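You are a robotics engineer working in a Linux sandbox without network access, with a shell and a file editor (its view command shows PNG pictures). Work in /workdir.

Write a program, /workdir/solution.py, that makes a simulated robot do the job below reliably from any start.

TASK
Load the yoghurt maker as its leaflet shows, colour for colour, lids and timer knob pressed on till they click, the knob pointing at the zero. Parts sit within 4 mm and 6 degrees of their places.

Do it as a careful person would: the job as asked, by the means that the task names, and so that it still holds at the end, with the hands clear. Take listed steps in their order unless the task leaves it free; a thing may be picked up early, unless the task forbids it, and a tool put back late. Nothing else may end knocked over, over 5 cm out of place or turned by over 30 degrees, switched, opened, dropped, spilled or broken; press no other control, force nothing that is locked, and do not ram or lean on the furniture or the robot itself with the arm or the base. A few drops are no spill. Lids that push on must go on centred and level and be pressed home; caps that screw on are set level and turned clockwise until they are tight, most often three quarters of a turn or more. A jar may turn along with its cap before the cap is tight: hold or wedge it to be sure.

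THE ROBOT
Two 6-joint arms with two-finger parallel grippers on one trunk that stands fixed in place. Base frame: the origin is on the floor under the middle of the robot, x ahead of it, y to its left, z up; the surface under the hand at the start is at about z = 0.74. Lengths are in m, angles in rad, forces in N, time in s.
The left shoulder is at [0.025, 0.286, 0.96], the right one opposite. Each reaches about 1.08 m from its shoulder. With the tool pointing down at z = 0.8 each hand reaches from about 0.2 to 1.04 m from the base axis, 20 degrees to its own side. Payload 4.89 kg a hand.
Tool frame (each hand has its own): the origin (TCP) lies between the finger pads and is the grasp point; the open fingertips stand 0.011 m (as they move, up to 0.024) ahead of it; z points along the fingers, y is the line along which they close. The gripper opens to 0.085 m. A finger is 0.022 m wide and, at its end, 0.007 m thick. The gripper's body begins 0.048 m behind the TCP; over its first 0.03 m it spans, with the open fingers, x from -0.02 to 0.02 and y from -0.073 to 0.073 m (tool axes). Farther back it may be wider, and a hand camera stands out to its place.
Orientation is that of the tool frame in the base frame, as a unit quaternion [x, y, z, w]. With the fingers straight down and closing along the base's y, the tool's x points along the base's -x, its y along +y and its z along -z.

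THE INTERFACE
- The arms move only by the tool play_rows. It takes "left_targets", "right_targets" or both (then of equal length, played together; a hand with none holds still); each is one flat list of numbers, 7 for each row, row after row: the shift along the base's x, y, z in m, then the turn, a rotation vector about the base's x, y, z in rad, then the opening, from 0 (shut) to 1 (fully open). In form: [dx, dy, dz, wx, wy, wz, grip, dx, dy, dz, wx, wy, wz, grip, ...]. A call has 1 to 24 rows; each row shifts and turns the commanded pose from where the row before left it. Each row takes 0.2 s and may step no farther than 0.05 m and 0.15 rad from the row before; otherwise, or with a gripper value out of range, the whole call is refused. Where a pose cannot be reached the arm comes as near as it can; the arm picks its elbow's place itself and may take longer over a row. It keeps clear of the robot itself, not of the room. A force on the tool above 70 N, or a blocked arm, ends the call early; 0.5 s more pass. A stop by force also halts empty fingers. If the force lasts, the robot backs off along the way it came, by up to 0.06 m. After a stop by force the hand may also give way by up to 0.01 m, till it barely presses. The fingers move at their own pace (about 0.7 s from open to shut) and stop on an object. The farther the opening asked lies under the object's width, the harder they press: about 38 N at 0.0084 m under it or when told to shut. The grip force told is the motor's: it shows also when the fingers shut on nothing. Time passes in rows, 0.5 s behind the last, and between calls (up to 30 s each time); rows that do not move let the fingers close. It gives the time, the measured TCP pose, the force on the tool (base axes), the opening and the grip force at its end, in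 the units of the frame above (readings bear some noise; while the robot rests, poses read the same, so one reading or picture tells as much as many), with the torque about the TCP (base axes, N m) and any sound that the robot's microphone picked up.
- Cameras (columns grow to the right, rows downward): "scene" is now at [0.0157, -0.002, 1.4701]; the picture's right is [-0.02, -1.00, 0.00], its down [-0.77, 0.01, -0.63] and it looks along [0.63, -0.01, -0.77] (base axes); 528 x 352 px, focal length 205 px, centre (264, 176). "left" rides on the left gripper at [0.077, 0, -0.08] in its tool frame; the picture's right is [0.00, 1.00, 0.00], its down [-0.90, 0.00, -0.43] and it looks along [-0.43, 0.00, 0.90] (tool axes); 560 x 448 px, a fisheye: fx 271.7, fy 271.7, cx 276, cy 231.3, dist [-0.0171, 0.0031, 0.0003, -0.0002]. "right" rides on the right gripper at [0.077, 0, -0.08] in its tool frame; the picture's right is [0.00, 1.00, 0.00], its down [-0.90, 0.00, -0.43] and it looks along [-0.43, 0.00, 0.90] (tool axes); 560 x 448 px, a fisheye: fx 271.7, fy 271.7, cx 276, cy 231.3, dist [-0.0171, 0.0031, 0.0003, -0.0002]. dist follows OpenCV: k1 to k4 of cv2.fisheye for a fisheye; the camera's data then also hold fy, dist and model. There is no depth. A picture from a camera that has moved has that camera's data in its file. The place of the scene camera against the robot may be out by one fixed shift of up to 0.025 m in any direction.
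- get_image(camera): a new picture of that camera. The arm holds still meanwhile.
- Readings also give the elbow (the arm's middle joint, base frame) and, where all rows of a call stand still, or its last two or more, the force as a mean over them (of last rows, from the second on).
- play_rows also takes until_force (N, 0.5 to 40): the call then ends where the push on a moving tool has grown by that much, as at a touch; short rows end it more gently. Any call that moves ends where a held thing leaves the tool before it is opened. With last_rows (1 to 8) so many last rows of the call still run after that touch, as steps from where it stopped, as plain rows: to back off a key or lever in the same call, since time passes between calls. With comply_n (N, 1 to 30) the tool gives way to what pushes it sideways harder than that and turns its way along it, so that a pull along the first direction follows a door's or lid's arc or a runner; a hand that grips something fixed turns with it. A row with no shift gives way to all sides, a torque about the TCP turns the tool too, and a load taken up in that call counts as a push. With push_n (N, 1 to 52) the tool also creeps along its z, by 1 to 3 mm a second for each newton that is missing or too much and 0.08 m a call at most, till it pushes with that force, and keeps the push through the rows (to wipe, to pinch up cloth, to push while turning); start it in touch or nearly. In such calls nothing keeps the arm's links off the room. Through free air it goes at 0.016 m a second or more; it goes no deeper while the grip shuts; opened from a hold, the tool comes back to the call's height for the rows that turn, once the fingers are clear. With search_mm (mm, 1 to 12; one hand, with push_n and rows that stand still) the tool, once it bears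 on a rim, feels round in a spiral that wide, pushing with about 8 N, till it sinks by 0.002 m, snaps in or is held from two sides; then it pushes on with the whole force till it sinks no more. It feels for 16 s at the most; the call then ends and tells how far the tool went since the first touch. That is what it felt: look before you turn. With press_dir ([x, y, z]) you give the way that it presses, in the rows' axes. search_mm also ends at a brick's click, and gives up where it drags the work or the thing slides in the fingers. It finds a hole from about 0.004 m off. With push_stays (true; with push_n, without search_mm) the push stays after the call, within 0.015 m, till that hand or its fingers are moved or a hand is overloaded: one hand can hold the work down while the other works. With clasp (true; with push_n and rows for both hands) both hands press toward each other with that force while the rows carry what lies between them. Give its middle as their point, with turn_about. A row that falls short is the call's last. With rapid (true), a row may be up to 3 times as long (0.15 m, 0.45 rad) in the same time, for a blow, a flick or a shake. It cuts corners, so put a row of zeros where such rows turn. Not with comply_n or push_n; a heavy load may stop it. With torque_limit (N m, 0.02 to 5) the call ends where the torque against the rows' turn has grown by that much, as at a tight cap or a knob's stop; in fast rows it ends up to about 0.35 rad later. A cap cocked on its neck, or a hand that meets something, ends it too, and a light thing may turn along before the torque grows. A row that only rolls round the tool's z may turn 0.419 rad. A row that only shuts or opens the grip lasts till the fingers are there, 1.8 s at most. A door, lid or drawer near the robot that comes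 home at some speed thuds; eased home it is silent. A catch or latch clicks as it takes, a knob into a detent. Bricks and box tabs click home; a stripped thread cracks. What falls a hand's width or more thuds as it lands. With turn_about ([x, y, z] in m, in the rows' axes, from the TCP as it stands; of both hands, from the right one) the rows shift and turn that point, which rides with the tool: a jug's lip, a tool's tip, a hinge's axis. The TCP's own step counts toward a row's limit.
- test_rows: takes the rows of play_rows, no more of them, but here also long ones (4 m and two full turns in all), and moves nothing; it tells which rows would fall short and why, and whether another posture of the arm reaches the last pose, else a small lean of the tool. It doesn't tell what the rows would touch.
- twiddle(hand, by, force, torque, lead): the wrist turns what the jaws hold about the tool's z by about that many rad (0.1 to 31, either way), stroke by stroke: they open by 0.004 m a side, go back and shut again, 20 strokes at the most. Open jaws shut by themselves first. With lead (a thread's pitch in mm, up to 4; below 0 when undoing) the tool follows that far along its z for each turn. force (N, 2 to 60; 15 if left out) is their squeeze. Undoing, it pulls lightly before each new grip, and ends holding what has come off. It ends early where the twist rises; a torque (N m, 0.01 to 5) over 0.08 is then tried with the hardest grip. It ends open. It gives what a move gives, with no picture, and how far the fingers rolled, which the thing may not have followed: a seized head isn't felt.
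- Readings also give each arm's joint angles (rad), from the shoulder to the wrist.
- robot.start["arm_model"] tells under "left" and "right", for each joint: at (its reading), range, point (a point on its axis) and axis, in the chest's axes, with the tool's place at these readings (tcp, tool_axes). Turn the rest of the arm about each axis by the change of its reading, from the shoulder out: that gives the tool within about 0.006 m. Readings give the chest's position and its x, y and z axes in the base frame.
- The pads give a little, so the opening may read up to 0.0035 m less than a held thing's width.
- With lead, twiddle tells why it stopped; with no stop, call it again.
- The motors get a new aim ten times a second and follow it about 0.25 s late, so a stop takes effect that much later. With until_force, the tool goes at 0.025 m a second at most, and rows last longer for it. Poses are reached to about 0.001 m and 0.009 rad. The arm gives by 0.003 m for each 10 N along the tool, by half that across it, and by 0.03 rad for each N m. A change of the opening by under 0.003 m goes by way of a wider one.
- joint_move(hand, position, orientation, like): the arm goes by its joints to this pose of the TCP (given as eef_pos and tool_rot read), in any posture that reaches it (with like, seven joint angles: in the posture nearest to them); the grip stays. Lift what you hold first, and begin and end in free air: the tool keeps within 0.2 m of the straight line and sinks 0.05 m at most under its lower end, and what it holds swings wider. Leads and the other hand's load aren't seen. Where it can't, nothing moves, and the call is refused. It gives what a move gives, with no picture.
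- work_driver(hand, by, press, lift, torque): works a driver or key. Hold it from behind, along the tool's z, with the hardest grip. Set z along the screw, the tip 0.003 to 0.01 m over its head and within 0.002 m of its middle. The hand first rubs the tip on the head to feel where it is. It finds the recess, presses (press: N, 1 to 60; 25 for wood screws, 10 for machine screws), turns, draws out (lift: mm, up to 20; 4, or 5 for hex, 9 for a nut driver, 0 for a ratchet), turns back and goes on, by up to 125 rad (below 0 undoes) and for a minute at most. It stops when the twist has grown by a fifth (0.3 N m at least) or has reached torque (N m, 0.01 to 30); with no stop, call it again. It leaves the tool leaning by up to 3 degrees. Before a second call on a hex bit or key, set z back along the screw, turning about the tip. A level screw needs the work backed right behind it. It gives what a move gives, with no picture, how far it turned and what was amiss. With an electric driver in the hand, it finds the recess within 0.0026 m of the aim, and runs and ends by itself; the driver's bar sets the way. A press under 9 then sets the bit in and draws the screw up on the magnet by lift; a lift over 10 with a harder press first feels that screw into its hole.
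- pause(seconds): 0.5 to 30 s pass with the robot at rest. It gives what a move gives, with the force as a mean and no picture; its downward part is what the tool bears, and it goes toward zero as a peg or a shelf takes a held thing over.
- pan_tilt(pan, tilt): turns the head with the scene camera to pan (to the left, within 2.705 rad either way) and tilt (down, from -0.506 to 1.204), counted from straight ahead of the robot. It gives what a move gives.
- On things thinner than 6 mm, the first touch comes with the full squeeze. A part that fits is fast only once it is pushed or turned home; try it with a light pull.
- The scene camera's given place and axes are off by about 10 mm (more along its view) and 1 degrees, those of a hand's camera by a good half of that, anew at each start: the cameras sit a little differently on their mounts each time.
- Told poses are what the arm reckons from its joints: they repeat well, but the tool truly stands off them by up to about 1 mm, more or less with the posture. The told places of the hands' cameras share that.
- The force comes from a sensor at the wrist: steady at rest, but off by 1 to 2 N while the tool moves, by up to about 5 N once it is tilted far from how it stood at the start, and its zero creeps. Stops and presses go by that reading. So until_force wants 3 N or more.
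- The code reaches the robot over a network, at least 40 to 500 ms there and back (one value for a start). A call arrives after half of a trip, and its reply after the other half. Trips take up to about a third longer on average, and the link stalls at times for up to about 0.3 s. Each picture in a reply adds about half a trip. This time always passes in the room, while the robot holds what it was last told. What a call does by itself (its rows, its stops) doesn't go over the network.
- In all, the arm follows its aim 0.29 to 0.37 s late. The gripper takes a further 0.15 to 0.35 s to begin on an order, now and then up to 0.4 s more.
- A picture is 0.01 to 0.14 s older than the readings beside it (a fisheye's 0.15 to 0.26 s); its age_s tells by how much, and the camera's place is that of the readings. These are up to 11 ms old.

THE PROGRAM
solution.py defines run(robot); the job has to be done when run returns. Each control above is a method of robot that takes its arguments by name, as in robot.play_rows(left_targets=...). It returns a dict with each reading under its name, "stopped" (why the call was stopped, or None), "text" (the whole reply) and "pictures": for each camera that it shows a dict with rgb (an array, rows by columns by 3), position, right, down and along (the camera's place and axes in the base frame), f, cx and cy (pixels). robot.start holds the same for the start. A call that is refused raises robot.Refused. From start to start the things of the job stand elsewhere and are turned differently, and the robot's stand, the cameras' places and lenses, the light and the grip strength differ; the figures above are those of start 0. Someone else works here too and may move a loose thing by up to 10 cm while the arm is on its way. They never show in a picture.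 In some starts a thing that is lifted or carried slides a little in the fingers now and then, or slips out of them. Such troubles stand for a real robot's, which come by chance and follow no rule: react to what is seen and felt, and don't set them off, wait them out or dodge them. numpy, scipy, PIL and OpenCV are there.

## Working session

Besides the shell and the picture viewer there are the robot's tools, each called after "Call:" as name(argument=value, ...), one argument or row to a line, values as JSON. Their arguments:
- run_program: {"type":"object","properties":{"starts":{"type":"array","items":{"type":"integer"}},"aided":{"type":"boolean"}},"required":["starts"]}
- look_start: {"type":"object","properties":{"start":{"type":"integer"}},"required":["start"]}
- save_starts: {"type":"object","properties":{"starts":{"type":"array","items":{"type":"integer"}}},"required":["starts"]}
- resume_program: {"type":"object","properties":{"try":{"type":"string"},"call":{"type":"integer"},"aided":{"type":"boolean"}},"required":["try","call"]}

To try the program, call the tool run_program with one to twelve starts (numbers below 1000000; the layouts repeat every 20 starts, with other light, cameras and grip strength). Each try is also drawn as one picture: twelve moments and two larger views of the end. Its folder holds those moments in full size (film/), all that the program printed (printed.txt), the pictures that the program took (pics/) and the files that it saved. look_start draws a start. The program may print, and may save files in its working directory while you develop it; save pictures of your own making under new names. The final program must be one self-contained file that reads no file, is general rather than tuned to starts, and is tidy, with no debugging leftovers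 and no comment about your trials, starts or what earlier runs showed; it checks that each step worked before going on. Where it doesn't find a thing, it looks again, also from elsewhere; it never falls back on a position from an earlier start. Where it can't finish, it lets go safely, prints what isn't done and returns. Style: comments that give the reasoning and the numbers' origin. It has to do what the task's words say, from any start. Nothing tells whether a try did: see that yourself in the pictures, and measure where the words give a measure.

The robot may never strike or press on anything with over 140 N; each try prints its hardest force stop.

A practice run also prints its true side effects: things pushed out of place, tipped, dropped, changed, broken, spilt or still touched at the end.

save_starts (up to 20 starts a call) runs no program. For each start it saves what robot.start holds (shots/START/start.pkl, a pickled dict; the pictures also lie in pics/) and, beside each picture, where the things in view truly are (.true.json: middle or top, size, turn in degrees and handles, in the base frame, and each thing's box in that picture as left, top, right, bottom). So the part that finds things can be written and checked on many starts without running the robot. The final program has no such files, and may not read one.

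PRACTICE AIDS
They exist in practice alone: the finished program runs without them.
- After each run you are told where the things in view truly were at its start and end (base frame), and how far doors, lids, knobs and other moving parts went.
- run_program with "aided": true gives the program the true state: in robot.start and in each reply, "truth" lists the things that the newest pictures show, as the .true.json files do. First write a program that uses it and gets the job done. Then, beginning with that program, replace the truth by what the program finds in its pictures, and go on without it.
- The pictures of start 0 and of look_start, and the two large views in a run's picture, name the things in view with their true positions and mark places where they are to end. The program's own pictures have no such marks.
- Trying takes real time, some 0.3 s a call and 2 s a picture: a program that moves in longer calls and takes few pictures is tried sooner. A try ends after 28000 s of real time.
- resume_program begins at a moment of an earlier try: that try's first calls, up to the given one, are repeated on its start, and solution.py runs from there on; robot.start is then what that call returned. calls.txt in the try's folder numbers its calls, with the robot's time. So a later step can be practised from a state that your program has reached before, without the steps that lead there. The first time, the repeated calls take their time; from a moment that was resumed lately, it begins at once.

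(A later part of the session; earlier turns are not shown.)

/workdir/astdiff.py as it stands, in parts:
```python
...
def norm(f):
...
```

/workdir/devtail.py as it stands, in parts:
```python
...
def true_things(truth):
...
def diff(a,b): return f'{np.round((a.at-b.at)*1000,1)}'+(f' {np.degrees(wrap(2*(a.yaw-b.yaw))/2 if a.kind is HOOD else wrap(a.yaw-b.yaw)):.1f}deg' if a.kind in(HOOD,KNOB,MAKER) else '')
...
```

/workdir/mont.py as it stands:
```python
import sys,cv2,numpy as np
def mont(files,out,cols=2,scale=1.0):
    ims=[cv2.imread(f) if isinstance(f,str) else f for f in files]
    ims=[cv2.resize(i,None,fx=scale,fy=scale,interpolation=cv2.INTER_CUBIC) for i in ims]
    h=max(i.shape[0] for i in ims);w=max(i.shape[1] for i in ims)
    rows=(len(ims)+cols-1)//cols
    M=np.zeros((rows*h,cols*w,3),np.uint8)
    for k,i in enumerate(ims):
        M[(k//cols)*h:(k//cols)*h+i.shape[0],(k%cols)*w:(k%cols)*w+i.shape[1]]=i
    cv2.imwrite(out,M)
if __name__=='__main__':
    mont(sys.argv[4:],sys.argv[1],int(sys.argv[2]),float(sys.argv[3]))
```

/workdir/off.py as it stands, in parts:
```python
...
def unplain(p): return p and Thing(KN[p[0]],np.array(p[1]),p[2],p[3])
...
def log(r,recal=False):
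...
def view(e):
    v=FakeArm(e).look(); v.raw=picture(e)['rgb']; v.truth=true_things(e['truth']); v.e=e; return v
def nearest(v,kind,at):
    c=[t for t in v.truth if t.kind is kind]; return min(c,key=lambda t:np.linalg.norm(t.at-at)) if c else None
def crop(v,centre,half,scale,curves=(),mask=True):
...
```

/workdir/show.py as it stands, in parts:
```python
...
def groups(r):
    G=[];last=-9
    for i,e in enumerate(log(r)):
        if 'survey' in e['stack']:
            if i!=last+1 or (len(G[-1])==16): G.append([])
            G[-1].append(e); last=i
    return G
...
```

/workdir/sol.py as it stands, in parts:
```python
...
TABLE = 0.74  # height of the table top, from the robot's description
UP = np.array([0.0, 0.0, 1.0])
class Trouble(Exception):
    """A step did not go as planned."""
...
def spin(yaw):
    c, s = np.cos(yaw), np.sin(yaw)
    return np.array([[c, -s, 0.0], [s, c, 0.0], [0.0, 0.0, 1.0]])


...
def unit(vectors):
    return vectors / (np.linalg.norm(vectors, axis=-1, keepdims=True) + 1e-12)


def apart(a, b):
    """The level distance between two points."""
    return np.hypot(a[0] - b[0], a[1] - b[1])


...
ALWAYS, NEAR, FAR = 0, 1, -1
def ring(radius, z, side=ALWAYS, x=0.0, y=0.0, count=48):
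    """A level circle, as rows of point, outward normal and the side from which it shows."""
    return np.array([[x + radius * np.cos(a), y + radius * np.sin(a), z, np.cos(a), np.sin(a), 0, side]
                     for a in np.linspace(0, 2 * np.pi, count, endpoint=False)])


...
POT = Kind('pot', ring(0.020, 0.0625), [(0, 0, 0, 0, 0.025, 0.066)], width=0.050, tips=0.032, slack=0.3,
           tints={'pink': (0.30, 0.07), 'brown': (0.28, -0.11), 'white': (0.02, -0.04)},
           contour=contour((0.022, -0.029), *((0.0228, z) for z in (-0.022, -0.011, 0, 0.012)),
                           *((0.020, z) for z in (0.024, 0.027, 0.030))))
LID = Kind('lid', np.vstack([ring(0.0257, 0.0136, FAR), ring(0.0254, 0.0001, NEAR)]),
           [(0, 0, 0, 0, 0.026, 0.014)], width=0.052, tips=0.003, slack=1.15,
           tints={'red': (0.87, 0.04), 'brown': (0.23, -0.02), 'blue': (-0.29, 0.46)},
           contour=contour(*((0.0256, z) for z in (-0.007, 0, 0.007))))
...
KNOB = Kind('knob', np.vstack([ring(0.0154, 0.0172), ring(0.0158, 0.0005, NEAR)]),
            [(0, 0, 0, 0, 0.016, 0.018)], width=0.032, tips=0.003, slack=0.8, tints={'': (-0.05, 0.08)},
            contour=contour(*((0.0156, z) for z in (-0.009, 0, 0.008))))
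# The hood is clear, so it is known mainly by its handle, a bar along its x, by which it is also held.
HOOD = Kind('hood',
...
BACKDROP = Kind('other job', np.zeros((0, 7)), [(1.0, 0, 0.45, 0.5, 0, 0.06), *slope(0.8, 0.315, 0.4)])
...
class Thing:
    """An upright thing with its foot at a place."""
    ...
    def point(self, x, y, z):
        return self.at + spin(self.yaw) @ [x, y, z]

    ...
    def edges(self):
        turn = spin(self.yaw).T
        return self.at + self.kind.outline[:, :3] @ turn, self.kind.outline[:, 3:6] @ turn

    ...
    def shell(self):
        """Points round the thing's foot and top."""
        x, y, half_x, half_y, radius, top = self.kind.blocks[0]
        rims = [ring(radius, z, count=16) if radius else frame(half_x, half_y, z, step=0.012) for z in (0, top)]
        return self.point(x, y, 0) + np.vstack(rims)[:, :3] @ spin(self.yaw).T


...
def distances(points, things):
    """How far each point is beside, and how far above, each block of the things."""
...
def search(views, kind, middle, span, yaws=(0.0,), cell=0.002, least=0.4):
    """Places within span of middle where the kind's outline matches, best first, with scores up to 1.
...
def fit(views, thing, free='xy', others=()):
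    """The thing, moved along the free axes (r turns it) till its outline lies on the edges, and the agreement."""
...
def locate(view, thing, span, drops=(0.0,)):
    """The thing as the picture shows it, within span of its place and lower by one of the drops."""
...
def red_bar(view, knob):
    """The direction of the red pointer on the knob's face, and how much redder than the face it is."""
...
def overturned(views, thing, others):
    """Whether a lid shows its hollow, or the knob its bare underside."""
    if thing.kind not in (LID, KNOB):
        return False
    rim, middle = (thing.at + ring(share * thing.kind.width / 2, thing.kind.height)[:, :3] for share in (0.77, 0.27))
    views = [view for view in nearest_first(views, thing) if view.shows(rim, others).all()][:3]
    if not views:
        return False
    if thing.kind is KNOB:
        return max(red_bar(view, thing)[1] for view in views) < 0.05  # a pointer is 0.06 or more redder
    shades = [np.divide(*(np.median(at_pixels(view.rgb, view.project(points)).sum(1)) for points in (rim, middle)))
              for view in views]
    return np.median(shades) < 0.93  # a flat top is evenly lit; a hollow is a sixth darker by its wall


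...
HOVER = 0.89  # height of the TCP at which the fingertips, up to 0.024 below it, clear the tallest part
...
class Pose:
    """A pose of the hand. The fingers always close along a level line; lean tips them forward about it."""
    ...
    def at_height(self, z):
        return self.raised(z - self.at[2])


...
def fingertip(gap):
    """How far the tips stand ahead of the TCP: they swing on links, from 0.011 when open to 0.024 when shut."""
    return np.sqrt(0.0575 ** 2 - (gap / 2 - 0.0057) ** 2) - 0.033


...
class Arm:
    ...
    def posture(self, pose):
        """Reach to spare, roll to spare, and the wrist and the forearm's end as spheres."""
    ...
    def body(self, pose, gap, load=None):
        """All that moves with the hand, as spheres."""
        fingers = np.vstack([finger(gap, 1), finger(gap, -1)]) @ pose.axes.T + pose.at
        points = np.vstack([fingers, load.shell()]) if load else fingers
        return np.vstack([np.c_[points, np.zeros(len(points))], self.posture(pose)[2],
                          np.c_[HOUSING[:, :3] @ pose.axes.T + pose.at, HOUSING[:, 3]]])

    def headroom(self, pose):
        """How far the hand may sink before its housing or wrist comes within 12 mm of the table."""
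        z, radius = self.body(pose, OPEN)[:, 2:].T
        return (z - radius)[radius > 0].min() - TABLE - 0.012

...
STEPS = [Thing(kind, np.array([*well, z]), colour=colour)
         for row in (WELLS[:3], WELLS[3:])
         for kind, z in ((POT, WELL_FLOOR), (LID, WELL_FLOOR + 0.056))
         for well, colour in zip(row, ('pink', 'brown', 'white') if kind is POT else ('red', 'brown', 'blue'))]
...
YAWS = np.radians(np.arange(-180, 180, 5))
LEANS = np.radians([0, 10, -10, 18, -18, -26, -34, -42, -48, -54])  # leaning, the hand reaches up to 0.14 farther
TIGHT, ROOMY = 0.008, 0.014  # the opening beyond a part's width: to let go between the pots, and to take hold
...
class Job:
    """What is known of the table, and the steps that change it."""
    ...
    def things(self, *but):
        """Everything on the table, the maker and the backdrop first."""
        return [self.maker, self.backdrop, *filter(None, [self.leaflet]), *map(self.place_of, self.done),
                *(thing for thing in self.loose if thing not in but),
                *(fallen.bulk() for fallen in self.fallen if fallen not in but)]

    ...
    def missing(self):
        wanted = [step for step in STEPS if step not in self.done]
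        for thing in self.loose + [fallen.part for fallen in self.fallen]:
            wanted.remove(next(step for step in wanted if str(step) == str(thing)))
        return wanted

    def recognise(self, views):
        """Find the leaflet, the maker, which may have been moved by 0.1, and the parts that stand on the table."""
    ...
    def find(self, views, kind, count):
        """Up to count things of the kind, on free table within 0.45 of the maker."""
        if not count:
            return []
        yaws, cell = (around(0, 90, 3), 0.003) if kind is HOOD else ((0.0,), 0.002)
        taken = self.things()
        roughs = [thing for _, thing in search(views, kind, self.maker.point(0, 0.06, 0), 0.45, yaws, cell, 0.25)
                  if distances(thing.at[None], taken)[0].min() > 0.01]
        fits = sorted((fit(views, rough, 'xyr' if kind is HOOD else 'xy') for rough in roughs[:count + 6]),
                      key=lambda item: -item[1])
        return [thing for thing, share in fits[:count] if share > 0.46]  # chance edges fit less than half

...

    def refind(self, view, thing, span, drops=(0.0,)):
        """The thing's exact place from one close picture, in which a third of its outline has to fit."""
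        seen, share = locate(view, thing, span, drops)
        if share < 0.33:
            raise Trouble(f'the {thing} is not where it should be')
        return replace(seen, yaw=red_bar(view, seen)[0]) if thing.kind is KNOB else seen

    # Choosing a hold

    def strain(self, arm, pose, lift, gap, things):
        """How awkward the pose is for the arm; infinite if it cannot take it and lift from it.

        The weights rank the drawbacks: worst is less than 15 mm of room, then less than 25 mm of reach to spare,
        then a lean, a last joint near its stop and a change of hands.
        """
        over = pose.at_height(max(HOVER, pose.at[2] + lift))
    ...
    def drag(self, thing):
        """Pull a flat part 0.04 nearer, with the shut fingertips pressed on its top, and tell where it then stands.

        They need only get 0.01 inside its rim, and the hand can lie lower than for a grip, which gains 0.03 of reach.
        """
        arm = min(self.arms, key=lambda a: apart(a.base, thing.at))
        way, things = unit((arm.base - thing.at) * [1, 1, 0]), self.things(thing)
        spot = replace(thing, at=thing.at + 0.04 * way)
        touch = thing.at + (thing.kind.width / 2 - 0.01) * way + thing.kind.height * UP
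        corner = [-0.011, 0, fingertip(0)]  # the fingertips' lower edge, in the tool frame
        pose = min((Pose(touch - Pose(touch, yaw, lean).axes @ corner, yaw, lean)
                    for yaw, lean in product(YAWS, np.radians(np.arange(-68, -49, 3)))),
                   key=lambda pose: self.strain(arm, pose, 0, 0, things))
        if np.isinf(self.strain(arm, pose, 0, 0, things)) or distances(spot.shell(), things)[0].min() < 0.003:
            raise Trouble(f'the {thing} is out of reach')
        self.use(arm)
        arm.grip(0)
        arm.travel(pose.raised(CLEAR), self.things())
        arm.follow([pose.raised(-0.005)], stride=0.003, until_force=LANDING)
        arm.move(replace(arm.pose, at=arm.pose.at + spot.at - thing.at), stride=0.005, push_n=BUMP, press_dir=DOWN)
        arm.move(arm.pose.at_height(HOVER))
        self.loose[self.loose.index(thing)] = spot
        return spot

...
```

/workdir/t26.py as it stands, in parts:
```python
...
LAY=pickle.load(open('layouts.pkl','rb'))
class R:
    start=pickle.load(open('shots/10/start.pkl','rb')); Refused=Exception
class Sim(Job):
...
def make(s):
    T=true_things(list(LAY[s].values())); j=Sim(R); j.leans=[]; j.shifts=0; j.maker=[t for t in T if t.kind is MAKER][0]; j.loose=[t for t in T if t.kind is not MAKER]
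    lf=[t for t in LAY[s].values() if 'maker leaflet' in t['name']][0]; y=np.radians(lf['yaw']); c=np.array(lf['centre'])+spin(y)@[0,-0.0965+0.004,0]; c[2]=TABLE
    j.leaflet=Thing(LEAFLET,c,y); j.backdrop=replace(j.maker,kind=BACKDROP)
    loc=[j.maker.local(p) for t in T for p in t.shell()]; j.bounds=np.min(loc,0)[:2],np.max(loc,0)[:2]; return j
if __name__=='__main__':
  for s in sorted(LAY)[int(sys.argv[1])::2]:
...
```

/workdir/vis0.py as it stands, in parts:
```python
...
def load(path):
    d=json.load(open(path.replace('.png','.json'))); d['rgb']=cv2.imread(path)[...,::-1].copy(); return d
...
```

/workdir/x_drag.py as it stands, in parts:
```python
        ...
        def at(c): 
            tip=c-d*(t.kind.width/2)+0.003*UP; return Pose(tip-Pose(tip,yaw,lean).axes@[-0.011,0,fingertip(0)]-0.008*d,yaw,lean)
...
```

Call:
run_program(
  starts=[181,183],
  aided=true,
)

```text
start 181: the program ran to its end; ended at 474 s after 255 calls; force stops 0; side effects: none; picture: runs/039_start181/film.png
truly, at the start (base frame, m): pink yoghurt pot middle [0.395, 0.238, 0.773], turned -44.0 degrees; brown yoghurt pot middle [0.424, 0.088, 0.773], turned 152.0 degrees; white yoghurt pot middle [0.527, 0.312, 0.773], turned 157.0 degrees; pink yoghurt pot middle [0.665, 0.344, 0.773], turned -42.0 degrees; brown yoghurt pot middle [0.566, 0.236, 0.773], turned 120.0 degrees; white yoghurt pot middle [0.478, 0.185, 0.773], turned 38.0 degrees; clear hood middle [0.794, 0.202, 0.79], turned -50.0 degrees; red pot lid middle [0.846, -0.016, 0.747], turned -144.0 degrees; brown pot lid middle [0.906, -0.087, 0.747], turned -35.0 degrees; blue pot lid middle [0.72, -0.195, 0.747], turned -148.0 degrees; red pot lid middle [0.86, -0.177, 0.747],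 turned 119.0 degrees; brown pot lid middle [0.792, -0.089, 0.747], turned 134.0 degrees; blue pot lid middle [1.041, -0.067, 0.747], turned -162.0 degrees; timer knob middle [0.903, 0.075, 0.749], turned 22.0 degrees; yoghurt maker middle [0.636, 0.042, 0.761], turned -45.0 degrees
truly, at the end (base frame, m): pink yoghurt pot middle [0.395, 0.238, 0.773], turned -44.0 degrees; brown yoghurt pot middle [0.424, 0.088, 0.773], turned 152.0 degrees; white yoghurt pot middle [0.527, 0.312, 0.773], turned 157.0 degrees; pink yoghurt pot middle [0.665, 0.344, 0.773], turned -42.0 degrees; brown yoghurt pot middle [0.566, 0.236, 0.773], turned 120.0 degrees; white yoghurt pot middle [0.478, 0.185, 0.773], turned 38.0 degrees; clear hood middle [0.794, 0.202, 0.79], turned -50.0 degrees; red pot lid middle [0.846, -0.016, 0.747], turned -144.0 degrees; brown pot lid middle [0.906, -0.087, 0.747], turned -35.0 degrees; blue pot lid middle [0.72, -0.195, 0.747], turned -148.0 degrees; red pot lid middle [0.86, -0.177, 0.747], turned 119.0 degrees; brown pot lid middle [0.792, -0.089, 0.747], turned 134.0 degrees; blue pot lid middle [1.102, -0.058, 0.747], turned -168.0 degrees; timer knob middle [0.903, 0.075, 0.749], turned 22.0 degrees
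truly, parts that move: pizza box lid flap turns from 90 (shut) to 0 (open) degrees: 0 at the start, 0 to 0 on the way, 0 at the end; pizza box left lid wing turns from 90 (shut) to 0 (open) degrees: 0 at the start, 0 to 0 on the way, 0 at the end; pizza box right lid wing turns from 90 (shut) to 0 (open) degrees: 0 at the start, 0 to 0 on the way, 0 at the end
parked blue lid [ 1.102 -0.058  0.74 ] 1.103 inf
trouble the blue lid is out of reach
 now 1.103
trouble the blue lid is out of reach
 now 1.103
T the knob is not where it should be
done 0 calls 255 pics 59 fails 1 wall 214 cpu 42

start 183: the program ran to its end; ended at 641 s after 367 calls; force stops 0; side effects: none; picture: runs/039_start183/film.png
truly, at the start (base frame, m): pink yoghurt pot middle [0.349, 0.163, 0.773], turned 154.0 degrees; brown yoghurt pot middle [0.4, 0.086, 0.773], turned -89.0 degrees; white yoghurt pot middle [0.476, 0.257, 0.773], turned 140.0 degrees; pink yoghurt pot middle [0.54, 0.329, 0.773], turned -120.0 degrees; brown yoghurt pot middle [0.611, 0.256, 0.773], turned -28.0 degrees; white yoghurt pot middle [0.508, 0.154, 0.773], turned 138.0 degrees; clear hood middle [0.769, 0.156, 0.79], turned 142.0 degrees; red pot lid middle [0.848, -0.012, 0.747], turned -52.0 degrees; brown pot lid middle [0.842, -0.202, 0.747], turned -164.0 degrees; blue pot lid middle [0.633, -0.201, 0.747], turned 138.0 degrees; red pot lid middle [0.789, -0.278, 0.747], turned -126.0 degrees; brown pot lid middle [0.695, -0.16, 0.747], turned 130.0 degrees; blue pot lid middle [0.879, -0.106, 0.747], turned -107.0 degrees; timer knob middle [0.915, 0.029, 0.749], turned 69.0 degrees; yoghurt maker middle [0.6, 0.006, 0.761], turned -45.0 degrees; pizza box lid flap middle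 [0.925, -0.266, 0.741], turned to 0.0 degrees (shut 90.0, open 0.0)
truly, at the end (base frame, m): pink yoghurt pot middle [0.349, 0.163, 0.773], turned 154.0 degrees; brown yoghurt pot middle [0.4, 0.086, 0.773], turned -89.0 degrees; white yoghurt pot middle [0.476, 0.257, 0.773], turned 140.0 degrees; pink yoghurt pot middle [0.54, 0.329, 0.773], turned -120.0 degrees; brown yoghurt pot middle [0.611, 0.256, 0.773], turned -28.0 degrees; white yoghurt pot middle [0.508, 0.154, 0.773], turned 138.0 degrees; clear hood middle [0.769, 0.156, 0.79], turned 142.0 degrees; red pot lid middle [0.848, -0.012, 0.747], turned -52.0 degrees; brown pot lid middle [0.842, -0.202, 0.747], turned -164.0 degrees; blue pot lid middle [0.633, -0.201, 0.747], turned 138.0 degrees; red pot lid middle [0.789, -0.278, 0.747], turned -126.0 degrees; brown pot lid middle [0.695, -0.16, 0.747], turned 130.0 degrees; blue pot lid middle [1.084, -0.008, 0.747], turned 171.0 degrees; timer knob middle [1.123, -0.143, 0.749], turned 21.0 degrees; yoghurt maker middle [0.6, 0.006, 0.761], turned -45.0 degrees; pizza box lid flap middle [0.925, -0.266, 0.741], turned to 0.0 degrees (shut 90.0, open 0.0)
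truly, parts that move: pizza box lid flap turns from 90 (shut) to 0 (open) degrees: 0 at the start, 0 to 0 on the way, 0 at the end; pizza box left lid wing turns from 90 (shut) to 0 (open) degrees: 0 at the start, 0 to 0 on the way, 0 at the end; pizza box right lid wing turns from 90 (shut) to 0 (open) degrees: 0 at the start, 0 to 0 on the way, 0 at the end; pizza box lid turns from 90 (shut) to 0 (open) degrees: 0 at the start, 0 to 0 on the way, 0 at the end
parked blue lid [ 1.084 -0.007  0.74 ] 1.104 inf
trouble the blue lid is out of reach
 now 1.103
trouble the blue lid is out of reach
 now 1.104
fallen knob 0.37 [ 0.52  -0.018  0.784] [0.72 0.68 0.14] (array([-603.,  125.,   35.]), 0)
 rescue knob right 0.032 -25 55
T the fingers did not close on the knob
fallen knob 0.33 [ 0.572 -0.224  0.744] [-0.67 -0.65  0.35] (array([-551.,  -81.,   -5.]), 0)
 rescue knob right 0.032 0 -70
~^^^
  File "solution.py", line 1296, in rescue
    self.close_on(arm, bulk, width, 0.006)
    ~~~~~~~~~~~~~^^^^^^^^^^^^^^^^^^^^^^^^^
  File "solution.py", line 1059, in close_on
    raise Trouble(f'the fingers did not close on the {thing}')
<run_path>.Trouble: the fingers did not close on the knob

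done 0 calls 367 pics 83 fails 0 wall 344 cpu 73
```

```bash
cd /workdir; cat > t34.py <<'E'
exec(open('t26.py').read().split("if __name__")[0])
m=[]
for s in sorted(LAY):
    j=make(s); c=j.maker.point(0,0.06,0); m.append(round(max(np.abs(t.at-c)[:2].max() for t in j.loose),3))
print(m)
print([ (s,round(max(min(apart(t.at,a.base) for a in make(s).arms) for t in make(s).loose if t.kind in (LID,KNOB)),2)) for s in sorted(LAY)])
for s,p in ((1,[1.102,-0.058]),(3,[1.084,-0.007]),(1,[1.072,-0.005])):
    j=make(s); t=max((t for t in j.loose if str(t)=='blue lid'),key=lambda t:t.at[0]); things=j.things(t); thing=replace(t,at=np.array([*p,TABLE]))
    arm = min(j.arms, key=lambda a: apart(a.base, thing.at)); way=unit((arm.base - thing.at) * [1, 1, 0])
    touch = thing.at + (thing.kind.width / 2 - 0.01) * way + thing.kind.height * UP
    print(s,arm.side,apart(thing.at,arm.base))
    for lean in np.radians(np.arange(-71,-49,3)):
        ps=[Pose(touch - Pose(touch, yaw, lean).axes @ [-0.011,0,fingertip(0)], yaw, lean) for yaw in YAWS]
        ok=[q for q in ps if arm.posture(q)[1]>0.005]
        q=max(ok,key=lambda q:arm.posture(q)[0]); body=arm.body(q,0); room=(np.maximum(*distances(body, things)) - body[:, 3:]).min(0)
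        print('  ',round(np.degrees(lean)),round(np.degrees(q.yaw)),np.round(arm.posture(q)[:2],3),round(arm.posture(q.at_height(HOVER))[0],3),round(arm.headroom(q),3),round(room.min(),3),room.argmin())
E
python3 t34.py
```

```text
[np.float64(0.372), np.float64(0.343), np.float64(0.369), np.float64(0.346), np.float64(0.389), np.float64(0.375), np.float64(0.354), np.float64(0.362), np.float64(0.373), np.float64(0.32), np.float64(0.336), np.float64(0.328), np.float64(0.391), np.float64(0.337), np.float64(0.358), np.float64(0.341), np.float64(0.339), np.float64(0.333), np.float64(0.313), np.float64(0.318)]
[(0, np.float64(1.03)), (1, np.float64(1.04)), (2, np.float64(0.93)), (3, np.float64(0.94)), (4, np.float64(1.0)), (5, np.float64(0.85)), (6, np.float64(0.95)), (7, np.float64(1.06)), (8, np.float64(0.94)), (9, np.float64(1.0)), (10, np.float64(0.95)), (11, np.float64(1.04)), (12, np.float64(0.97)), (13, np.float64(0.93)), (14, np.float64(0.93)), (15, np.float64(0.92)), (16, np.float64(1.05)), (17, np.float64(0.98)), (18, np.float64(0.68)), (19, np.float64(1.01))]
1 right 1.1028684645051738
   -71 -160 [-0.004  0.018] 0.017 -0.067 -0.029 28
   -68 -160 [-0.001  0.017] 0.018 -0.052 -0.028 28
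   -65 -160 [0.001 0.015] 0.018 -0.036 -0.02 28
   -62 -160 [0.002 0.014] 0.017 -0.021 -0.02 28
   -59 -160 [0.002 0.013] 0.015 -0.006 -0.008 28
   -56 -160 [0.001 0.011] 0.011 0.009 0.007 28
   -53 -160 [-0.001  0.009] 0.007 0.024 0.022 28
   -50 -160 [-0.005  0.008] 0.002 0.032 0.03 26
3 right 1.1039261071285524
   -71 -155 [-0.005  0.067] 0.016 -0.067 -0.045 26
   -68 -155 [-0.002  0.066] 0.017 -0.052 -0.03 26
   -65 -155 [0.    0.064] 0.017 -0.036 -0.016 26
   -62 -155 [0.001 0.062] 0.016 -0.021 -0.001 26
   -59 -155 [0.001 0.06 ] 0.014 -0.006 0.013 26
   -56 -155 [-0.     0.058] 0.01 0.009 0.017 26
   -53 -155 [-0.002  0.056] 0.006 0.024 0.022 26
   -50 -155 [-0.006  0.054] 0.001 0.032 0.037 25
1 right 1.0935635555375829
   -71 -155 [0.006 0.062] 0.027 -0.067 -0.039 29
   -68 -155 [0.009 0.06 ] 0.028 -0.052 -0.039 29
   -65 -155 [0.011 0.059] 0.027 -0.036 -0.038 29
   -62 -155 [0.012 0.057] 0.026 -0.021 -0.023 29
   -59 -155 [0.012 0.055] 0.024 -0.006 -0.008 29
   -56 -155 [0.01  0.053] 0.021 0.009 0.007 29
   -53 -155 [0.008 0.051] 0.017 0.024 0.022 28
   -50 -155 [0.005 0.049] 0.011 0.032 0.03 26
```

```bash
cd /workdir; python3 - <<'E'
s=open('sol.py').read()
s=s.replace('''"""Up to count things of the kind, on free table within 0.45 of the maker."""''','''"""Up to count things of the kind. They are laid out within 0.4 of the maker and may be moved by 0.1."""''')
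s=s.replace("search(views, kind, self.maker.point(0, 0.06, 0), 0.45, yaws, cell, 0.25)","search(views, kind, self.backdrop.point(0, 0.06, 0), 0.5, yaws, cell, 0.25)")
s=s.replace("They need only get 0.01 inside its rim, and the hand can lie lower than for a grip, which gains 0.03 of reach.","They need only get 7 mm inside its rim, where a grip needs the part's middle, so they reach a farther part.")
s=s.replace("(thing.kind.width / 2 - 0.01) * way","(thing.kind.width / 2 - 0.007) * way")
old=s[s.index("        pose = min((Pose(touch - Pose("):s.index("            raise Trouble(f'the {thing} is out of reach')")]
new='''        poses = [Pose(touch - Pose(touch, yaw, lean).axes @ corner, yaw, lean) for yaw, lean in product(YAWS, LEANS)]
        strain, pose = min(((self.strain(arm, pose, 0, 0, things), pose) for pose in poses), key=lambda item: item[0])
        if np.isinf(strain) or distances(spot.shell(), things)[0].min() < 0.003:
'''
s=s.replace(old,new)
s=s.replace("-42, -48, -54])  # leaning","-42, -48, -52, -56])  # leaning")
open('sol.py','w').write(s)
E
awk 'length>120{print FILENAME": "FNR}' sol.py; cat off.py; ls runs/039_start183 runs/039_start183/pics | head -12; cat t29.py | head -30
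```

```text
import json,glob,pickle,os,sys
_src=open('/workdir/sol.py').read(); exec(_src)
_t=open('/workdir/devtail.py').read(); exec(_t[:_t.index('class Spy')])
exec(_t[_t.index('def diff'):_t.index('class Dev')])
from mont import mont
KN={k.name:k for k in (POT,LID,KNOB,HOOD,MAKER)}
def unplain(p): return p and Thing(KN[p[0]],np.array(p[1]),p[2],p[3])
def rundir(r): a,b=str(r).split('.'); return f'/workdir/runs/{int(a):03d}_start{b}'
def log(r,recal=False):
    L=pickle.load(open(rundir(r)+'/log.pkl','rb'))
    F=sorted([f for f in glob.glob(rundir(r)+'/pics/*.png') if not os.path.basename(f).startswith('000')],key=lambda f:int(os.path.basename(f).split('_')[0])); assert len(F)==len(L),(len(F),len(L))
    for e,f in zip(L,F): e['file']=f[:-4]; e['run']=r
    # calibration pictures get the mount found later
    for side in('left','right'):
        ms=[e['mount'] for e in L if e['cam']==side and e['mount'] is not None and np.any(e['mount'])]
        for e in L:
            if e['cam']==side and ms: e['mount']=ms[-1]
    if recal:
        mk=unplain([e for e in L if 'survey' in e['stack']][0]['maker'])
        for side in('left','right'):
            V=[view(dict(e,mount=np.zeros(6))) for e in L if e['cam']==side and 'begin' in e['stack']]
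            m,_=calibrate(V,mk)
            for e in L:
                if e['cam']==side: e['mount']=m
    return L
def picture(e):
    f=e['file']; d=json.load(open(f+'.json')); d['rgb']=cv2.imread(f+'.png')[...,::-1].copy(); return d
class FakeArm(Arm):
    def __init__(s,e): s.e=e; s.side=e['cam']; s.mount=e['mount']; s.cast=e.get('cast',np.zeros(2)); s.robot=s; s.load=None
    def get_image(s,camera): return {'pictures':{camera:picture(s.e)}}
    pose=property(lambda s:Pose(*s.e['pose']))
    def reading(s,n): return s.e['gap']
def view(e):
    v=FakeArm(e).look(); v.raw=picture(e)['rgb']; v.truth=true_things(e['truth']); v.e=e; return v
def nearest(v,kind,at):
    c=[t for t in v.truth if t.kind is kind]; return min(c,key=lambda t:np.linalg.norm(t.at-at)) if c else None
def crop(v,centre,half,scale,curves=(),mask=True):
    u0,v0=(v.project(np.array(centre))-half).astype(int)
    M=np.array([[scale,0,-(u0-0.5)*scale-0.5],[0,scale,-(v0-0.5)*scale-0.5]],float)
    n=int(2*half*scale); im=cv2.warpAffine(v.raw[...,::-1].copy(),M,(n,n),flags=cv2.INTER_CUBIC)
    if mask:
        m=cv2.warpAffine(v.clear,M,(n,n),flags=cv2.INTER_NEAREST); im[cv2.morphologyEx(m,cv2.MORPH_GRADIENT,np.ones((2,2)))>0]=(255,255,0)
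    for P,col in curves:
        for q in (v.project(P) if P.shape[1]==3 else P)@M[:,:2].T+M[:,2]: cv2.circle(im,tuple(np.rint(q*16).astype(int)),16,col,-1,cv2.LINE_AA,4)
    return im
runs/039_start183:
calls.txt
film
film.png
log.pkl
pics
printed.txt
solution.py
trace.txt

runs/039_start183/pics:
000_left.json
import pickle,glob,numpy as np
from scipy.spatial.transform import Rotation as R
for s in [0,1,2,3,7,10,201,207]:
    st=pickle.load(open(f'shots/{s}/start.pkl','rb'))
    for side in('left','right'):
        p=st['pictures'][side]; M=R.from_quat(st[side+'_tool_rot']).as_matrix()
        print(s,side,((np.array(p['position'])-st[side+'_eef_pos'])@M).round(4),(np.array(p['along'])@M).round(3),(np.array(p['right'])@M).round(3),p['f'],p.get('fy'),p['cx'],p['cy'],p['dist'],p['rgb'].shape)
```

```bash
cd /workdir; sed -i 's/-42, -48, -52, -56\])  # leaning/-42, -48, -54, -57])  # leaning/' sol.py; grep -n "^LEANS" sol.py; awk 'length>120{print FILENAME": "FNR}' sol.py; ls -d runs/*/log.pkl | awk -F/ '{print $2}' | tail -32 | tr '\n' ' '
cat > t35.py <<'E'
# every first survey of the logged runs, recognised anew
exec(open('off.py').read())
class R:
    start=pickle.load(open('shots/10/start.pkl','rb')); Refused=Exception
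for r in sys.argv[1:]:
    L=log(r); groups=[]; 
    for a,b in zip([None]+L,L):
        if 'survey' in b['stack']:
            if a is None or 'survey' not in a['stack']: groups.append([])
            groups[-1].append(b)
    first=unplain(groups[0][0]['maker'])
    for g in groups[:1]+groups[1:][-1:]:
        g=g[:8]; j=Job(R); j.maker=unplain(g[0]['maker']); j.backdrop=replace(first,kind=BACKDROP); j.done=[STEPS[i] for i in g[0]['done']]
        V=[view(e) for e in g]; j.recognise(V); T=[t for v in V for t in v.truth]
        err=[min([np.linalg.norm(t.at-l.at) for t in T if str(t)==str(l)],default=1) for l in j.loose]
        print(r,len(j.done),'missing',[str(m) for m in j.missing()],'fallen',len(j.fallen),'worst %.4f'%max(err,default=0),flush=True)
E
```

```text
800:LEANS = np.radians([0, 10, -10, 18, -18, -26, -34, -42, -48, -54, -57])  # leaning, the hand reaches up to 0.14 farther
023_start42 023_start50 023_start54 024_start35 024_start36 024_start37 024_start39 025_start35 026_start39 028_start101 031_start104 031_start105 031_start106 031_start107 031_start108 031_start109 034_start109 034_start110 034_start111 034_start112 035_start110 035_start113 035_start114 035_start115 035_start116 035_start117 035_start118 035_start119 036_start125 036_start130 039_start181 039_start183 
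```

```bash
cd /workdir; (python3 t35.py 39.183 39.181 31.104 31.105 31.106 31.107 31.108 34.109 34.110 34.111 > o1.txt 2>&1 & python3 t35.py 34.112 35.113 35.114 35.115 35.116 35.117 35.118 35.119 36.125 36.130 23.42 > o2.txt 2>&1; wait); cat o1.txt o2.txt
```

```text
39.183 0 missing [] fallen 0 worst 0.0012
39.183 0 missing [] fallen 0 worst 0.0011
39.181 0 missing [] fallen 0 worst 0.0015
39.181 0 missing [] fallen 0 worst 0.0015
31.104 0 missing [] fallen 0 worst 0.0014
31.104 13 missing [] fallen 0 worst 0.0003
31.105 0 missing [] fallen 0 worst 0.0013
31.106 0 missing [] fallen 0 worst 0.0010
31.107 0 missing [] fallen 0 worst 0.0011
31.107 0 missing [] fallen 0 worst 0.0013
31.108 0 missing [] fallen 0 worst 0.0023
34.109 0 missing [] fallen 0 worst 0.0011
34.110 0 missing [] fallen 0 worst 0.0019
34.110 11 missing [] fallen 0 worst 0.0016
34.111 0 missing [] fallen 0 worst 0.0025
34.112 0 missing [] fallen 0 worst 0.0012
34.112 0 missing [] fallen 0 worst 0.0013
35.113 0 missing [] fallen 0 worst 0.0013
35.113 13 missing [] fallen 0 worst 0.0002
35.114 0 missing [] fallen 0 worst 0.0012
35.114 1 missing [] fallen 0 worst 0.0012
35.115 0 missing [] fallen 0 worst 0.0010
35.116 0 missing [] fallen 0 worst 0.0019
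35.116 3 missing [] fallen 0 worst 0.0020
35.117 0 missing [] fallen 0 worst 0.0010
35.117 0 missing [] fallen 0 worst 0.0012
35.118 0 missing [] fallen 0 worst 0.0013
35.118 3 missing [] fallen 0 worst 0.0014
35.119 0 missing [] fallen 0 worst 0.0017
35.119 11 missing [] fallen 0 worst 0.0017
36.125 0 missing [] fallen 0 worst 0.0016
36.130 0 missing [] fallen 0 worst 0.0011
36.130 0 missing [] fallen 0 worst 0.0011
23.42 0 missing [] fallen 0 worst 0.0020
```

```bash
cd /workdir; grep -n -B6 -A2 "VISION FAIL" runs/039_start181/trace.txt | cut -c1-260; cat > t36.py <<'E'
exec(open('off.py').read())
L=log('39.181'); E=[e for e in L if 'pick' in e['stack']]
ims=[]
for e in E[2:]:
    v=view(e); k=nearest(v,KNOB,np.array([0.9,0.075,0.74])); print(e['n'],np.degrees(e['pose'][1:]),e['gap'],k and k.at)
    if k is None: continue
    s,sh=locate(v,k,0.006); print(diff(s,k),sh)
    ims+=[cv2.resize(v.raw[...,::-1],(500,400)),cv2.resize(crop(v,k.at+0.009*UP,60,4,[(k.edges()[0],(0,0,255))]),(400,400))]
cv2.imwrite('v/l.png',np.vstack([np.hstack(ims[i:i+2]) for i in range(0,len(ims),2)]))
E
python3 t36.py
```

```text
116-213 t=395 r travel/pick/park rows=24 [] pos=[0.6781, -0.1769, 0.9793] F=[-0.7, -0.9, -0.4] gap=0.046 0.2 q=[-0.   1.4  1.6  1.1  1.1]  
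117-214 t=399 r travel/pick/park rows=19 [] pos=[0.8988, 0.0624, 0.8891] F=[0.2, -2.3, -0.8] gap=0.046 0.0 q=[0.2 0.9 2.7 0.9 2.5]  
118-   # refind knob prior-true [-0.3 -0.1  0. ] -0.6deg est-true [-0.6 -0.8  0. ] -0.1deg tilt 0 share 0.79
119-216 t=401 r pick/park/_run_code rows=2 [] pos=[0.8972, 0.0621, 0.8891] F=[0.6, -2.4, -0.3] gap=0.046 0.0 q=[0.2 1.  2.8 0.9 2.5]  
120-217 t=407 r pick/park/_run_code rows=14 [('until_force', 6)] pos=[0.8971, 0.0622, 0.7652] F=[0.0, -2.3, -0.4] gap=0.046 0.1 q=[0.2 0.9 2.9 0.9 2.5]  
121-   # refind knob prior-true [-0.6 -0.8  0. ] -0.1deg est-true None tilt 0 share 0.24
122:   # VISION FAIL
123-   # RECOVER
124-219 t=408 r grip/let_go/take_stock rows=1 [] pos=[0.8971, 0.0622, 0.7651] F=[0.3, -2.2, -0.6] gap=0.054 0.0 q=[0.2 0.9 2.9 0.9 2.5]  
215 [-114.53983591  -54.08470235] 0.046 [0.903 0.075 0.74 ]
[-0.5 -0.7  0. ] 0.0deg 0.8032786885245902
218 [-115.13418489  -53.87720256] 0.046 [0.903 0.075 0.74 ]
[ 0.2 -0.7  0. ] 0.0deg 0.23797919967339065
```

View /workdir/v/l.png

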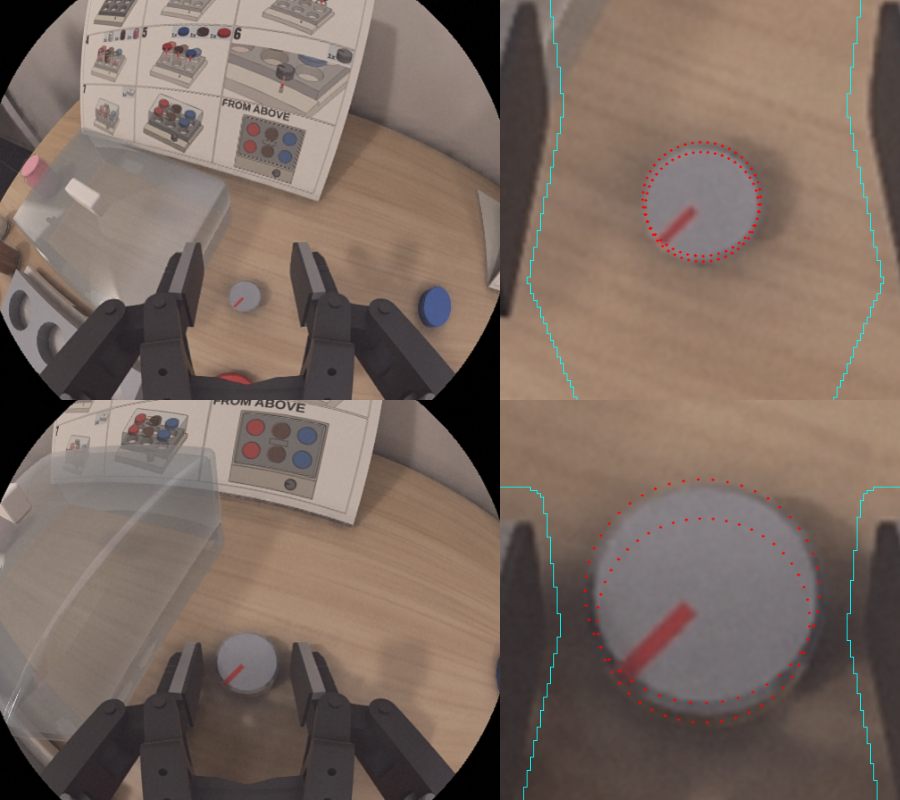

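```bash
cd /workdir; cat > t37.py <<'E'
exec(open('off.py').read())
runs=sorted(d.split('/')[1] for d in glob.glob('runs/*/log.pkl'))
D=[]
for d in runs:
    n=int(d[:3])
    if n<20: continue
    try: L=log(f"{n}.{d.split('start')[1]}")
    except Exception as e: continue
    for e in L:
        if not e['truth'] or not e['pose'] or e['stack'][0] not in('pick','insert','aim_pointer'): continue
        T=[t for t in true_things(e['truth']) if t.kind is KNOB and t.tilt<3 and apart(t.at,e['pose'][0])<0.025]
        if T and e['gap']<0.05: D.append((e,T[0].at,T[0].yaw))
pickle.dump(D,open('knobviews.pkl','wb')); print(len(D))
E
python3 t37.py; cat > t38.py <<'E'
exec(open('off.py').read())
D=pickle.load(open('knobviews.pkl','rb')); V=[(view(e),e,at,yaw) for e,at,yaw in D]
def cls(e,at):
    low=e['pose'][0][2]-at[2]<0.04; lean=abs(np.degrees(e['pose'][2]))
    return ('held' if e['load'] else 'low' if low else 'high')+('' if lean<5 else '<30' if lean<30 else '>30')
C=sorted({cls(e,at) for _,e,at,_ in V}); print({c:sum(cls(e,at)==c for _,e,at,_ in V) for c in C})
for name,out in eval(sys.argv[1]):
    K=replace(KNOB,outline=np.vstack(out)); R={c:[] for c in C}
    for v,e,at,yaw in V:
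        t=Thing(K,at,yaw); s,sh=fit([v],t,'xyz' if e['load'] else 'xy'); R[cls(e,at)].append((sh,apart(s.at,at)*1000))
    print(name,' '.join(f"{c}:{np.min(R[c],0)[0]:.2f}/{np.mean(R[c],0)[0]:.2f}/{np.mean(R[c],0)[1]:.1f}" for c in C),flush=True)
E
python3 t38.py "[((r,z),[ring(r,z),ring(0.0158,0.0005,NEAR)]) for r,z in((0.0154,0.0172),(0.0151,0.0176),(0.0148,0.018),(0.0145,0.018),(0.0151,0.018))]"
```

```text
151
{'held': 40, 'high': 45, 'high<30': 13, 'high>30': 7, 'low': 26, 'low<30': 13, 'low>30': 7}
(0.0154, 0.0172) held:0.40/0.60/1.0 high:0.50/0.72/0.7 high<30:0.69/0.83/0.8 high>30:0.80/0.95/1.2 low:0.42/0.57/0.7 low<30:0.39/0.48/0.9 low>30:0.24/0.46/1.0
(0.0151, 0.0176) held:0.45/0.58/1.0 high:0.54/0.65/0.7 high<30:0.54/0.67/0.8 high>30:0.72/0.87/1.2 low:0.35/0.53/0.8 low<30:0.39/0.49/0.9 low>30:0.30/0.50/0.9
(0.0148, 0.018) held:0.47/0.67/1.1 high:0.44/0.56/0.7 high<30:0.48/0.56/0.8 high>30:0.38/0.67/1.2 low:0.37/0.57/0.7 low<30:0.38/0.52/1.1 low>30:0.41/0.66/0.8
(0.0145, 0.018) held:0.42/0.70/1.1 high:0.34/0.46/0.6 high<30:0.29/0.44/0.9 high>30:0.15/0.38/1.2 low:0.36/0.59/0.8 low<30:0.14/0.51/1.2 low>30:0.40/0.59/0.7
(0.0151, 0.018) held:0.44/0.59/1.1 high:0.55/0.66/0.7 high<30:0.55/0.68/0.8 high>30:0.74/0.88/1.2 low:0.38/0.51/0.7 low<30:0.40/0.49/0.9 low>30:0.39/0.52/0.9
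```

```bash
cd /workdir; cat > t39.py <<'E'
exec(open('off.py').read())
D=pickle.load(open('knobviews.pkl','rb')); V=[(view(e),e,at,yaw) for e,at,yaw in D]
r,z=eval(sys.argv[1]); object.__setattr__(KNOB,'outline',np.vstack([ring(r,z),ring(0.0158,0.0005,NEAR)]))
P=[];N=[]
for v,e,at,yaw in V:
    held=bool(e['load']); low=e['pose'][0][2]-at[2]<0.04
    s,sh=locate(v,Thing(KNOB,at+[0.001,-0.001,0],yaw),0.007 if low else 0.012,(0,0.004,0.008,0.012) if held else (0.0,))
    P.append((sh,apart(s.at,at)*1000,red_bar(v,s)[1]))
    for k in(1,-1):
        s,sh=locate(v,Thing(KNOB,at+k*0.05*spin(e['pose'][1])[:,0],yaw),0.007 if low else 0.012,(0,0.004,0.008,0.012) if held else (0.0,)); N.append((sh,red_bar(v,s)[1]))
P=np.array(P);N=np.array(N); print(r,z,'present',np.sort(P[:,0])[:8].round(2),'err',np.sort(P[:,1])[-4:].round(1),'red',np.sort(P[:,2])[:3].round(3),'\n absent',np.sort(N[:,0])[-8:].round(2),'red of those',N[np.argsort(N[:,0])[-8:],1].round(2))
S=[]
for rr in '39.183 39.181 31.104 31.105 31.106 31.107 31.108 34.109 34.110 34.111 34.112 35.113 35.114 35.115 35.116 35.117 35.118 35.119 36.125 36.130'.split():
    W=[view(e) for e in [e for e in log(rr) if 'survey' in e['stack']][:8]]; k=[t for w in W for t in w.truth if t.kind is KNOB][0]; S.append(fit(W,k)[1])
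print(' survey',np.sort(S).round(2))
E
(python3 t39.py "0.0154,0.0172" > o1.txt 2>&1 & python3 t39.py "0.0151,0.018" > o2.txt 2>&1; wait); cat o1.txt o2.txt
```

```text
0.0154 0.0172 present [0.24 0.35 0.35 0.39 0.4  0.41 0.42 0.42] err [2.2 2.4 2.4 3.2] red [0.111 0.114 0.118] 
 absent [0.31 0.31 0.32 0.33 0.33 0.35 0.38 0.38] red of those [0.01 0.01 0.   0.01 0.01 0.   0.01 0.  ]
 survey [0.64 0.71 0.72 0.76 0.82 0.84 0.86 0.86 0.87 0.88 0.88 0.88 0.88 0.89
 0.91 0.93 0.95 0.95 0.95 0.95]
0.0151 0.018 present [0.29 0.37 0.37 0.4  0.4  0.4  0.41 0.43] err [3.4 3.5 4.  4. ] red [0.11  0.112 0.117] 
 absent [0.31 0.32 0.32 0.33 0.33 0.33 0.33 0.35] red of those [0.   0.   0.01 0.01 0.01 0.   0.   0.01]
 survey [0.55 0.68 0.68 0.68 0.7  0.75 0.76 0.77 0.77 0.77 0.77 0.8  0.8  0.82
 0.83 0.83 0.86 0.86 0.86 0.87]
```

```bash
cd /workdir; python3 - <<'E'
s=open('sol.py').read()
old=s[s.index("    def refind(self, view, thing, span, drops=(0.0,)):"):s.index("    # Choosing a hold")]
new='''    def refind(self, view, thing, span, drops=(0.0,)):
        """The thing's exact place from one close picture, in which a third of its outline has to fit."""
        seen, share = locate(view, thing, span, drops)
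        found = share > 0.33
        if thing.kind is KNOB:  # from close by its chamfer doubles the outline, but its pointer is a sure sign
            yaw, redness = red_bar(view, seen)
            seen, found = replace(seen, yaw=yaw), share > 0.15 and redness > POINTER
        if not found:
            raise Trouble(f'the {thing} is not where it should be')
        return seen

'''
s=s.replace(old,new)
s=s.replace("for view in views) < 0.05  # a pointer is 0.06 or more redder","for view in views) < POINTER")
s=s.replace("# The hood is clear, so it is known","POINTER = 0.05  # redness that tells the pointer, which stands out from the knob's face by 0.06 or more\n# The hood is clear, so it is known")
open('sol.py','w').write(s)
E
cat > t40.py <<'E'
# shares that refind reported on the robot, by kind and situation
import glob,re,collections,numpy as np
S=collections.defaultdict(list)
for f in sorted(glob.glob('runs/*/trace.txt')):
    if int(f.split('/')[1][:3])<23: continue
    prev=''
    for l in open(f):
        m=re.search(r'refind (?:\w+ )?(pot|lid|knob|hood) prior-true \[([^\]]*)\].*tilt (\S+) share (\S+)',l)
        if m:
            d=np.linalg.norm([float(x) for x in m[2].split()]); w=prev.split()[3].split('/')[0:2] if prev else ''
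            sit='low' if 'until_force' in prev and 'pick' in prev else 'high' if 'pick' in prev else 'after' if 'release' in prev else 'held'
            S[m[1],sit,'there' if d<12 and float(m[3])<10 else 'gone'].append((float(m[4]),f.split('/')[1]))
        elif not l.startswith('   #'): prev=l
for k in sorted(S):
    v=sorted(S[k]); print(k,len(v),[x[0] for x in (v[:6] if k[2]=='there' else v[-6:])],(v[0] if k[2]=='there' else v[-1])[1])
E
python3 t40.py
```

```text
('hood', 'after', 'there') 20 [0.63, 0.64, 0.66, 0.68, 0.7, 0.73] 034_start112
('hood', 'held', 'there') 20 [0.66, 0.67, 0.67, 0.68, 0.72, 0.74] 035_start119
('hood', 'high', 'there') 25 [0.6, 0.61, 0.62, 0.64, 0.64, 0.68] 035_start118
('hood', 'low', 'gone') 1 [0.0] 035_start113
('hood', 'low', 'there') 24 [0.56, 0.6, 0.6, 0.61, 0.62, 0.63] 031_start109
('knob', 'after', 'there') 4 [0.5, 0.51, 0.54, 0.59] 023_start42
('knob', 'held', 'there') 40 [0.49, 0.52, 0.53, 0.54, 0.54, 0.55] 035_start118
('knob', 'high', 'gone') 1 [0.84] 024_start35
('knob', 'high', 'there') 45 [0.51, 0.68, 0.69, 0.69, 0.78, 0.78] 035_start113
('knob', 'low', 'there') 46 [0.24, 0.34, 0.34, 0.37, 0.4, 0.4] 039_start181
('lid', 'held', 'there') 125 [0.69, 0.69, 0.69, 0.72, 0.72, 0.75] 031_start105
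('lid', 'high', 'there') 155 [0.69, 0.71, 0.71, 0.71, 0.73, 0.73] 024_start37
('lid', 'low', 'gone') 2 [0.0, 0.23] 035_start118
('lid', 'low', 'there') 152 [0.67, 0.69, 0.72, 0.73, 0.75, 0.75] 034_start111
('pot', 'after', 'there') 128 [0.54, 0.58, 0.58, 0.58, 0.59, 0.59] 036_start130
('pot', 'held', 'gone') 4 [0.49, 0.67, 0.68, 0.71] 031_start104
('pot', 'held', 'there') 125 [0.51, 0.56, 0.57, 0.57, 0.58, 0.59] 031_start105
('pot', 'high', 'there') 146 [0.48, 0.49, 0.51, 0.53, 0.54, 0.55] 035_start118
('pot', 'low', 'gone') 6 [0.0, 0.0, 0.0, 0.0, 0.12, 0.18] 034_start112
('pot', 'low', 'there') 138 [0.35, 0.44, 0.46, 0.48, 0.5, 0.52] 036_start130
```

```bash
cd /workdir; grep -h -B1 "refind.* pot .*share 0.\(3[0-9]\|4[0-6]\)" runs/03[1-6]*/trace.txt | cut -c1-200; cat > t36.py <<'E'
exec(open('off.py').read())
ims=[]
for r in sys.argv[1:]:
  for e in log(r):
    if e['stack'][0]!='pick' or abs(e['gap']-0.064)>0.001 or e['pose'][0][2]>0.83: continue
    v=view(e); k=nearest(v,POT,e['pose'][0])
    if k is None or apart(k.at,e['pose'][0])>0.03: continue
    s,sh=locate(v,k,0.006)
    if sh<0.47:
        print(r,e['n'],k,diff(s,k),sh,np.degrees(e['pose'][2]))
        ims+=[cv2.resize(crop(v,k.at+0.06*UP,150,2,[(s.edges()[0],(0,0,255))]),(450,450))]
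cv2.imwrite('v/l.png',np.hstack(ims[:3]))
E
python3 t36.py 36.130 36.125 35.118 35.117
```

```text
129 t=230 l pick/do/do rows=11 [('until_force', 6)] pos=[0.6764, 0.2155, 0.7931] F=[-1.1, 0.1, 0.2] gap=0.0639 0.1 q=[0.1 1.7 2.3 1.6 0. ]  
   # refind white pot prior-true [0.6 0.6 0. ] est-true [1.3 0.8 0. ] tilt 0 share 0.46
--
196 t=376 l pick/do/do rows=11 [('until_force', 6)] pos=[0.4894, 0.3554, 0.7931] F=[0.3, -0.1, 1.1] gap=0.064 0.1 q=[-0.2  2.3  2.6  1.6  0. ]  
   # refind brown pot prior-true [-0.3  0.3  0. ] est-true [1.4 0.9 0. ] tilt 0 share 0.35
--
307 t=595 l pick/do/do rows=11 [('until_force', 6)] pos=[0.4323, 0.1514, 0.7933] F=[-0.2, -0.5, 0.4] gap=0.0644 0.1 q=[ 0.3  2.3  2.6  1.6 -0. ]  
   # refind brown pot prior-true [0.1 0.1 0. ] est-true [ 2.4 -0.3  0. ] tilt 0 share 0.44
36.130 197 brown pot [1.8 1.  0. ] 0.36891812246776673 0.13412918731185275
36.130 308 brown pot [ 2.1 -0.3  0. ] 0.400759221273447 -0.07799412831700961
35.118 130 white pot [1.2 0.8 0. ] 0.4604052668156719 0.10956628892982805
```

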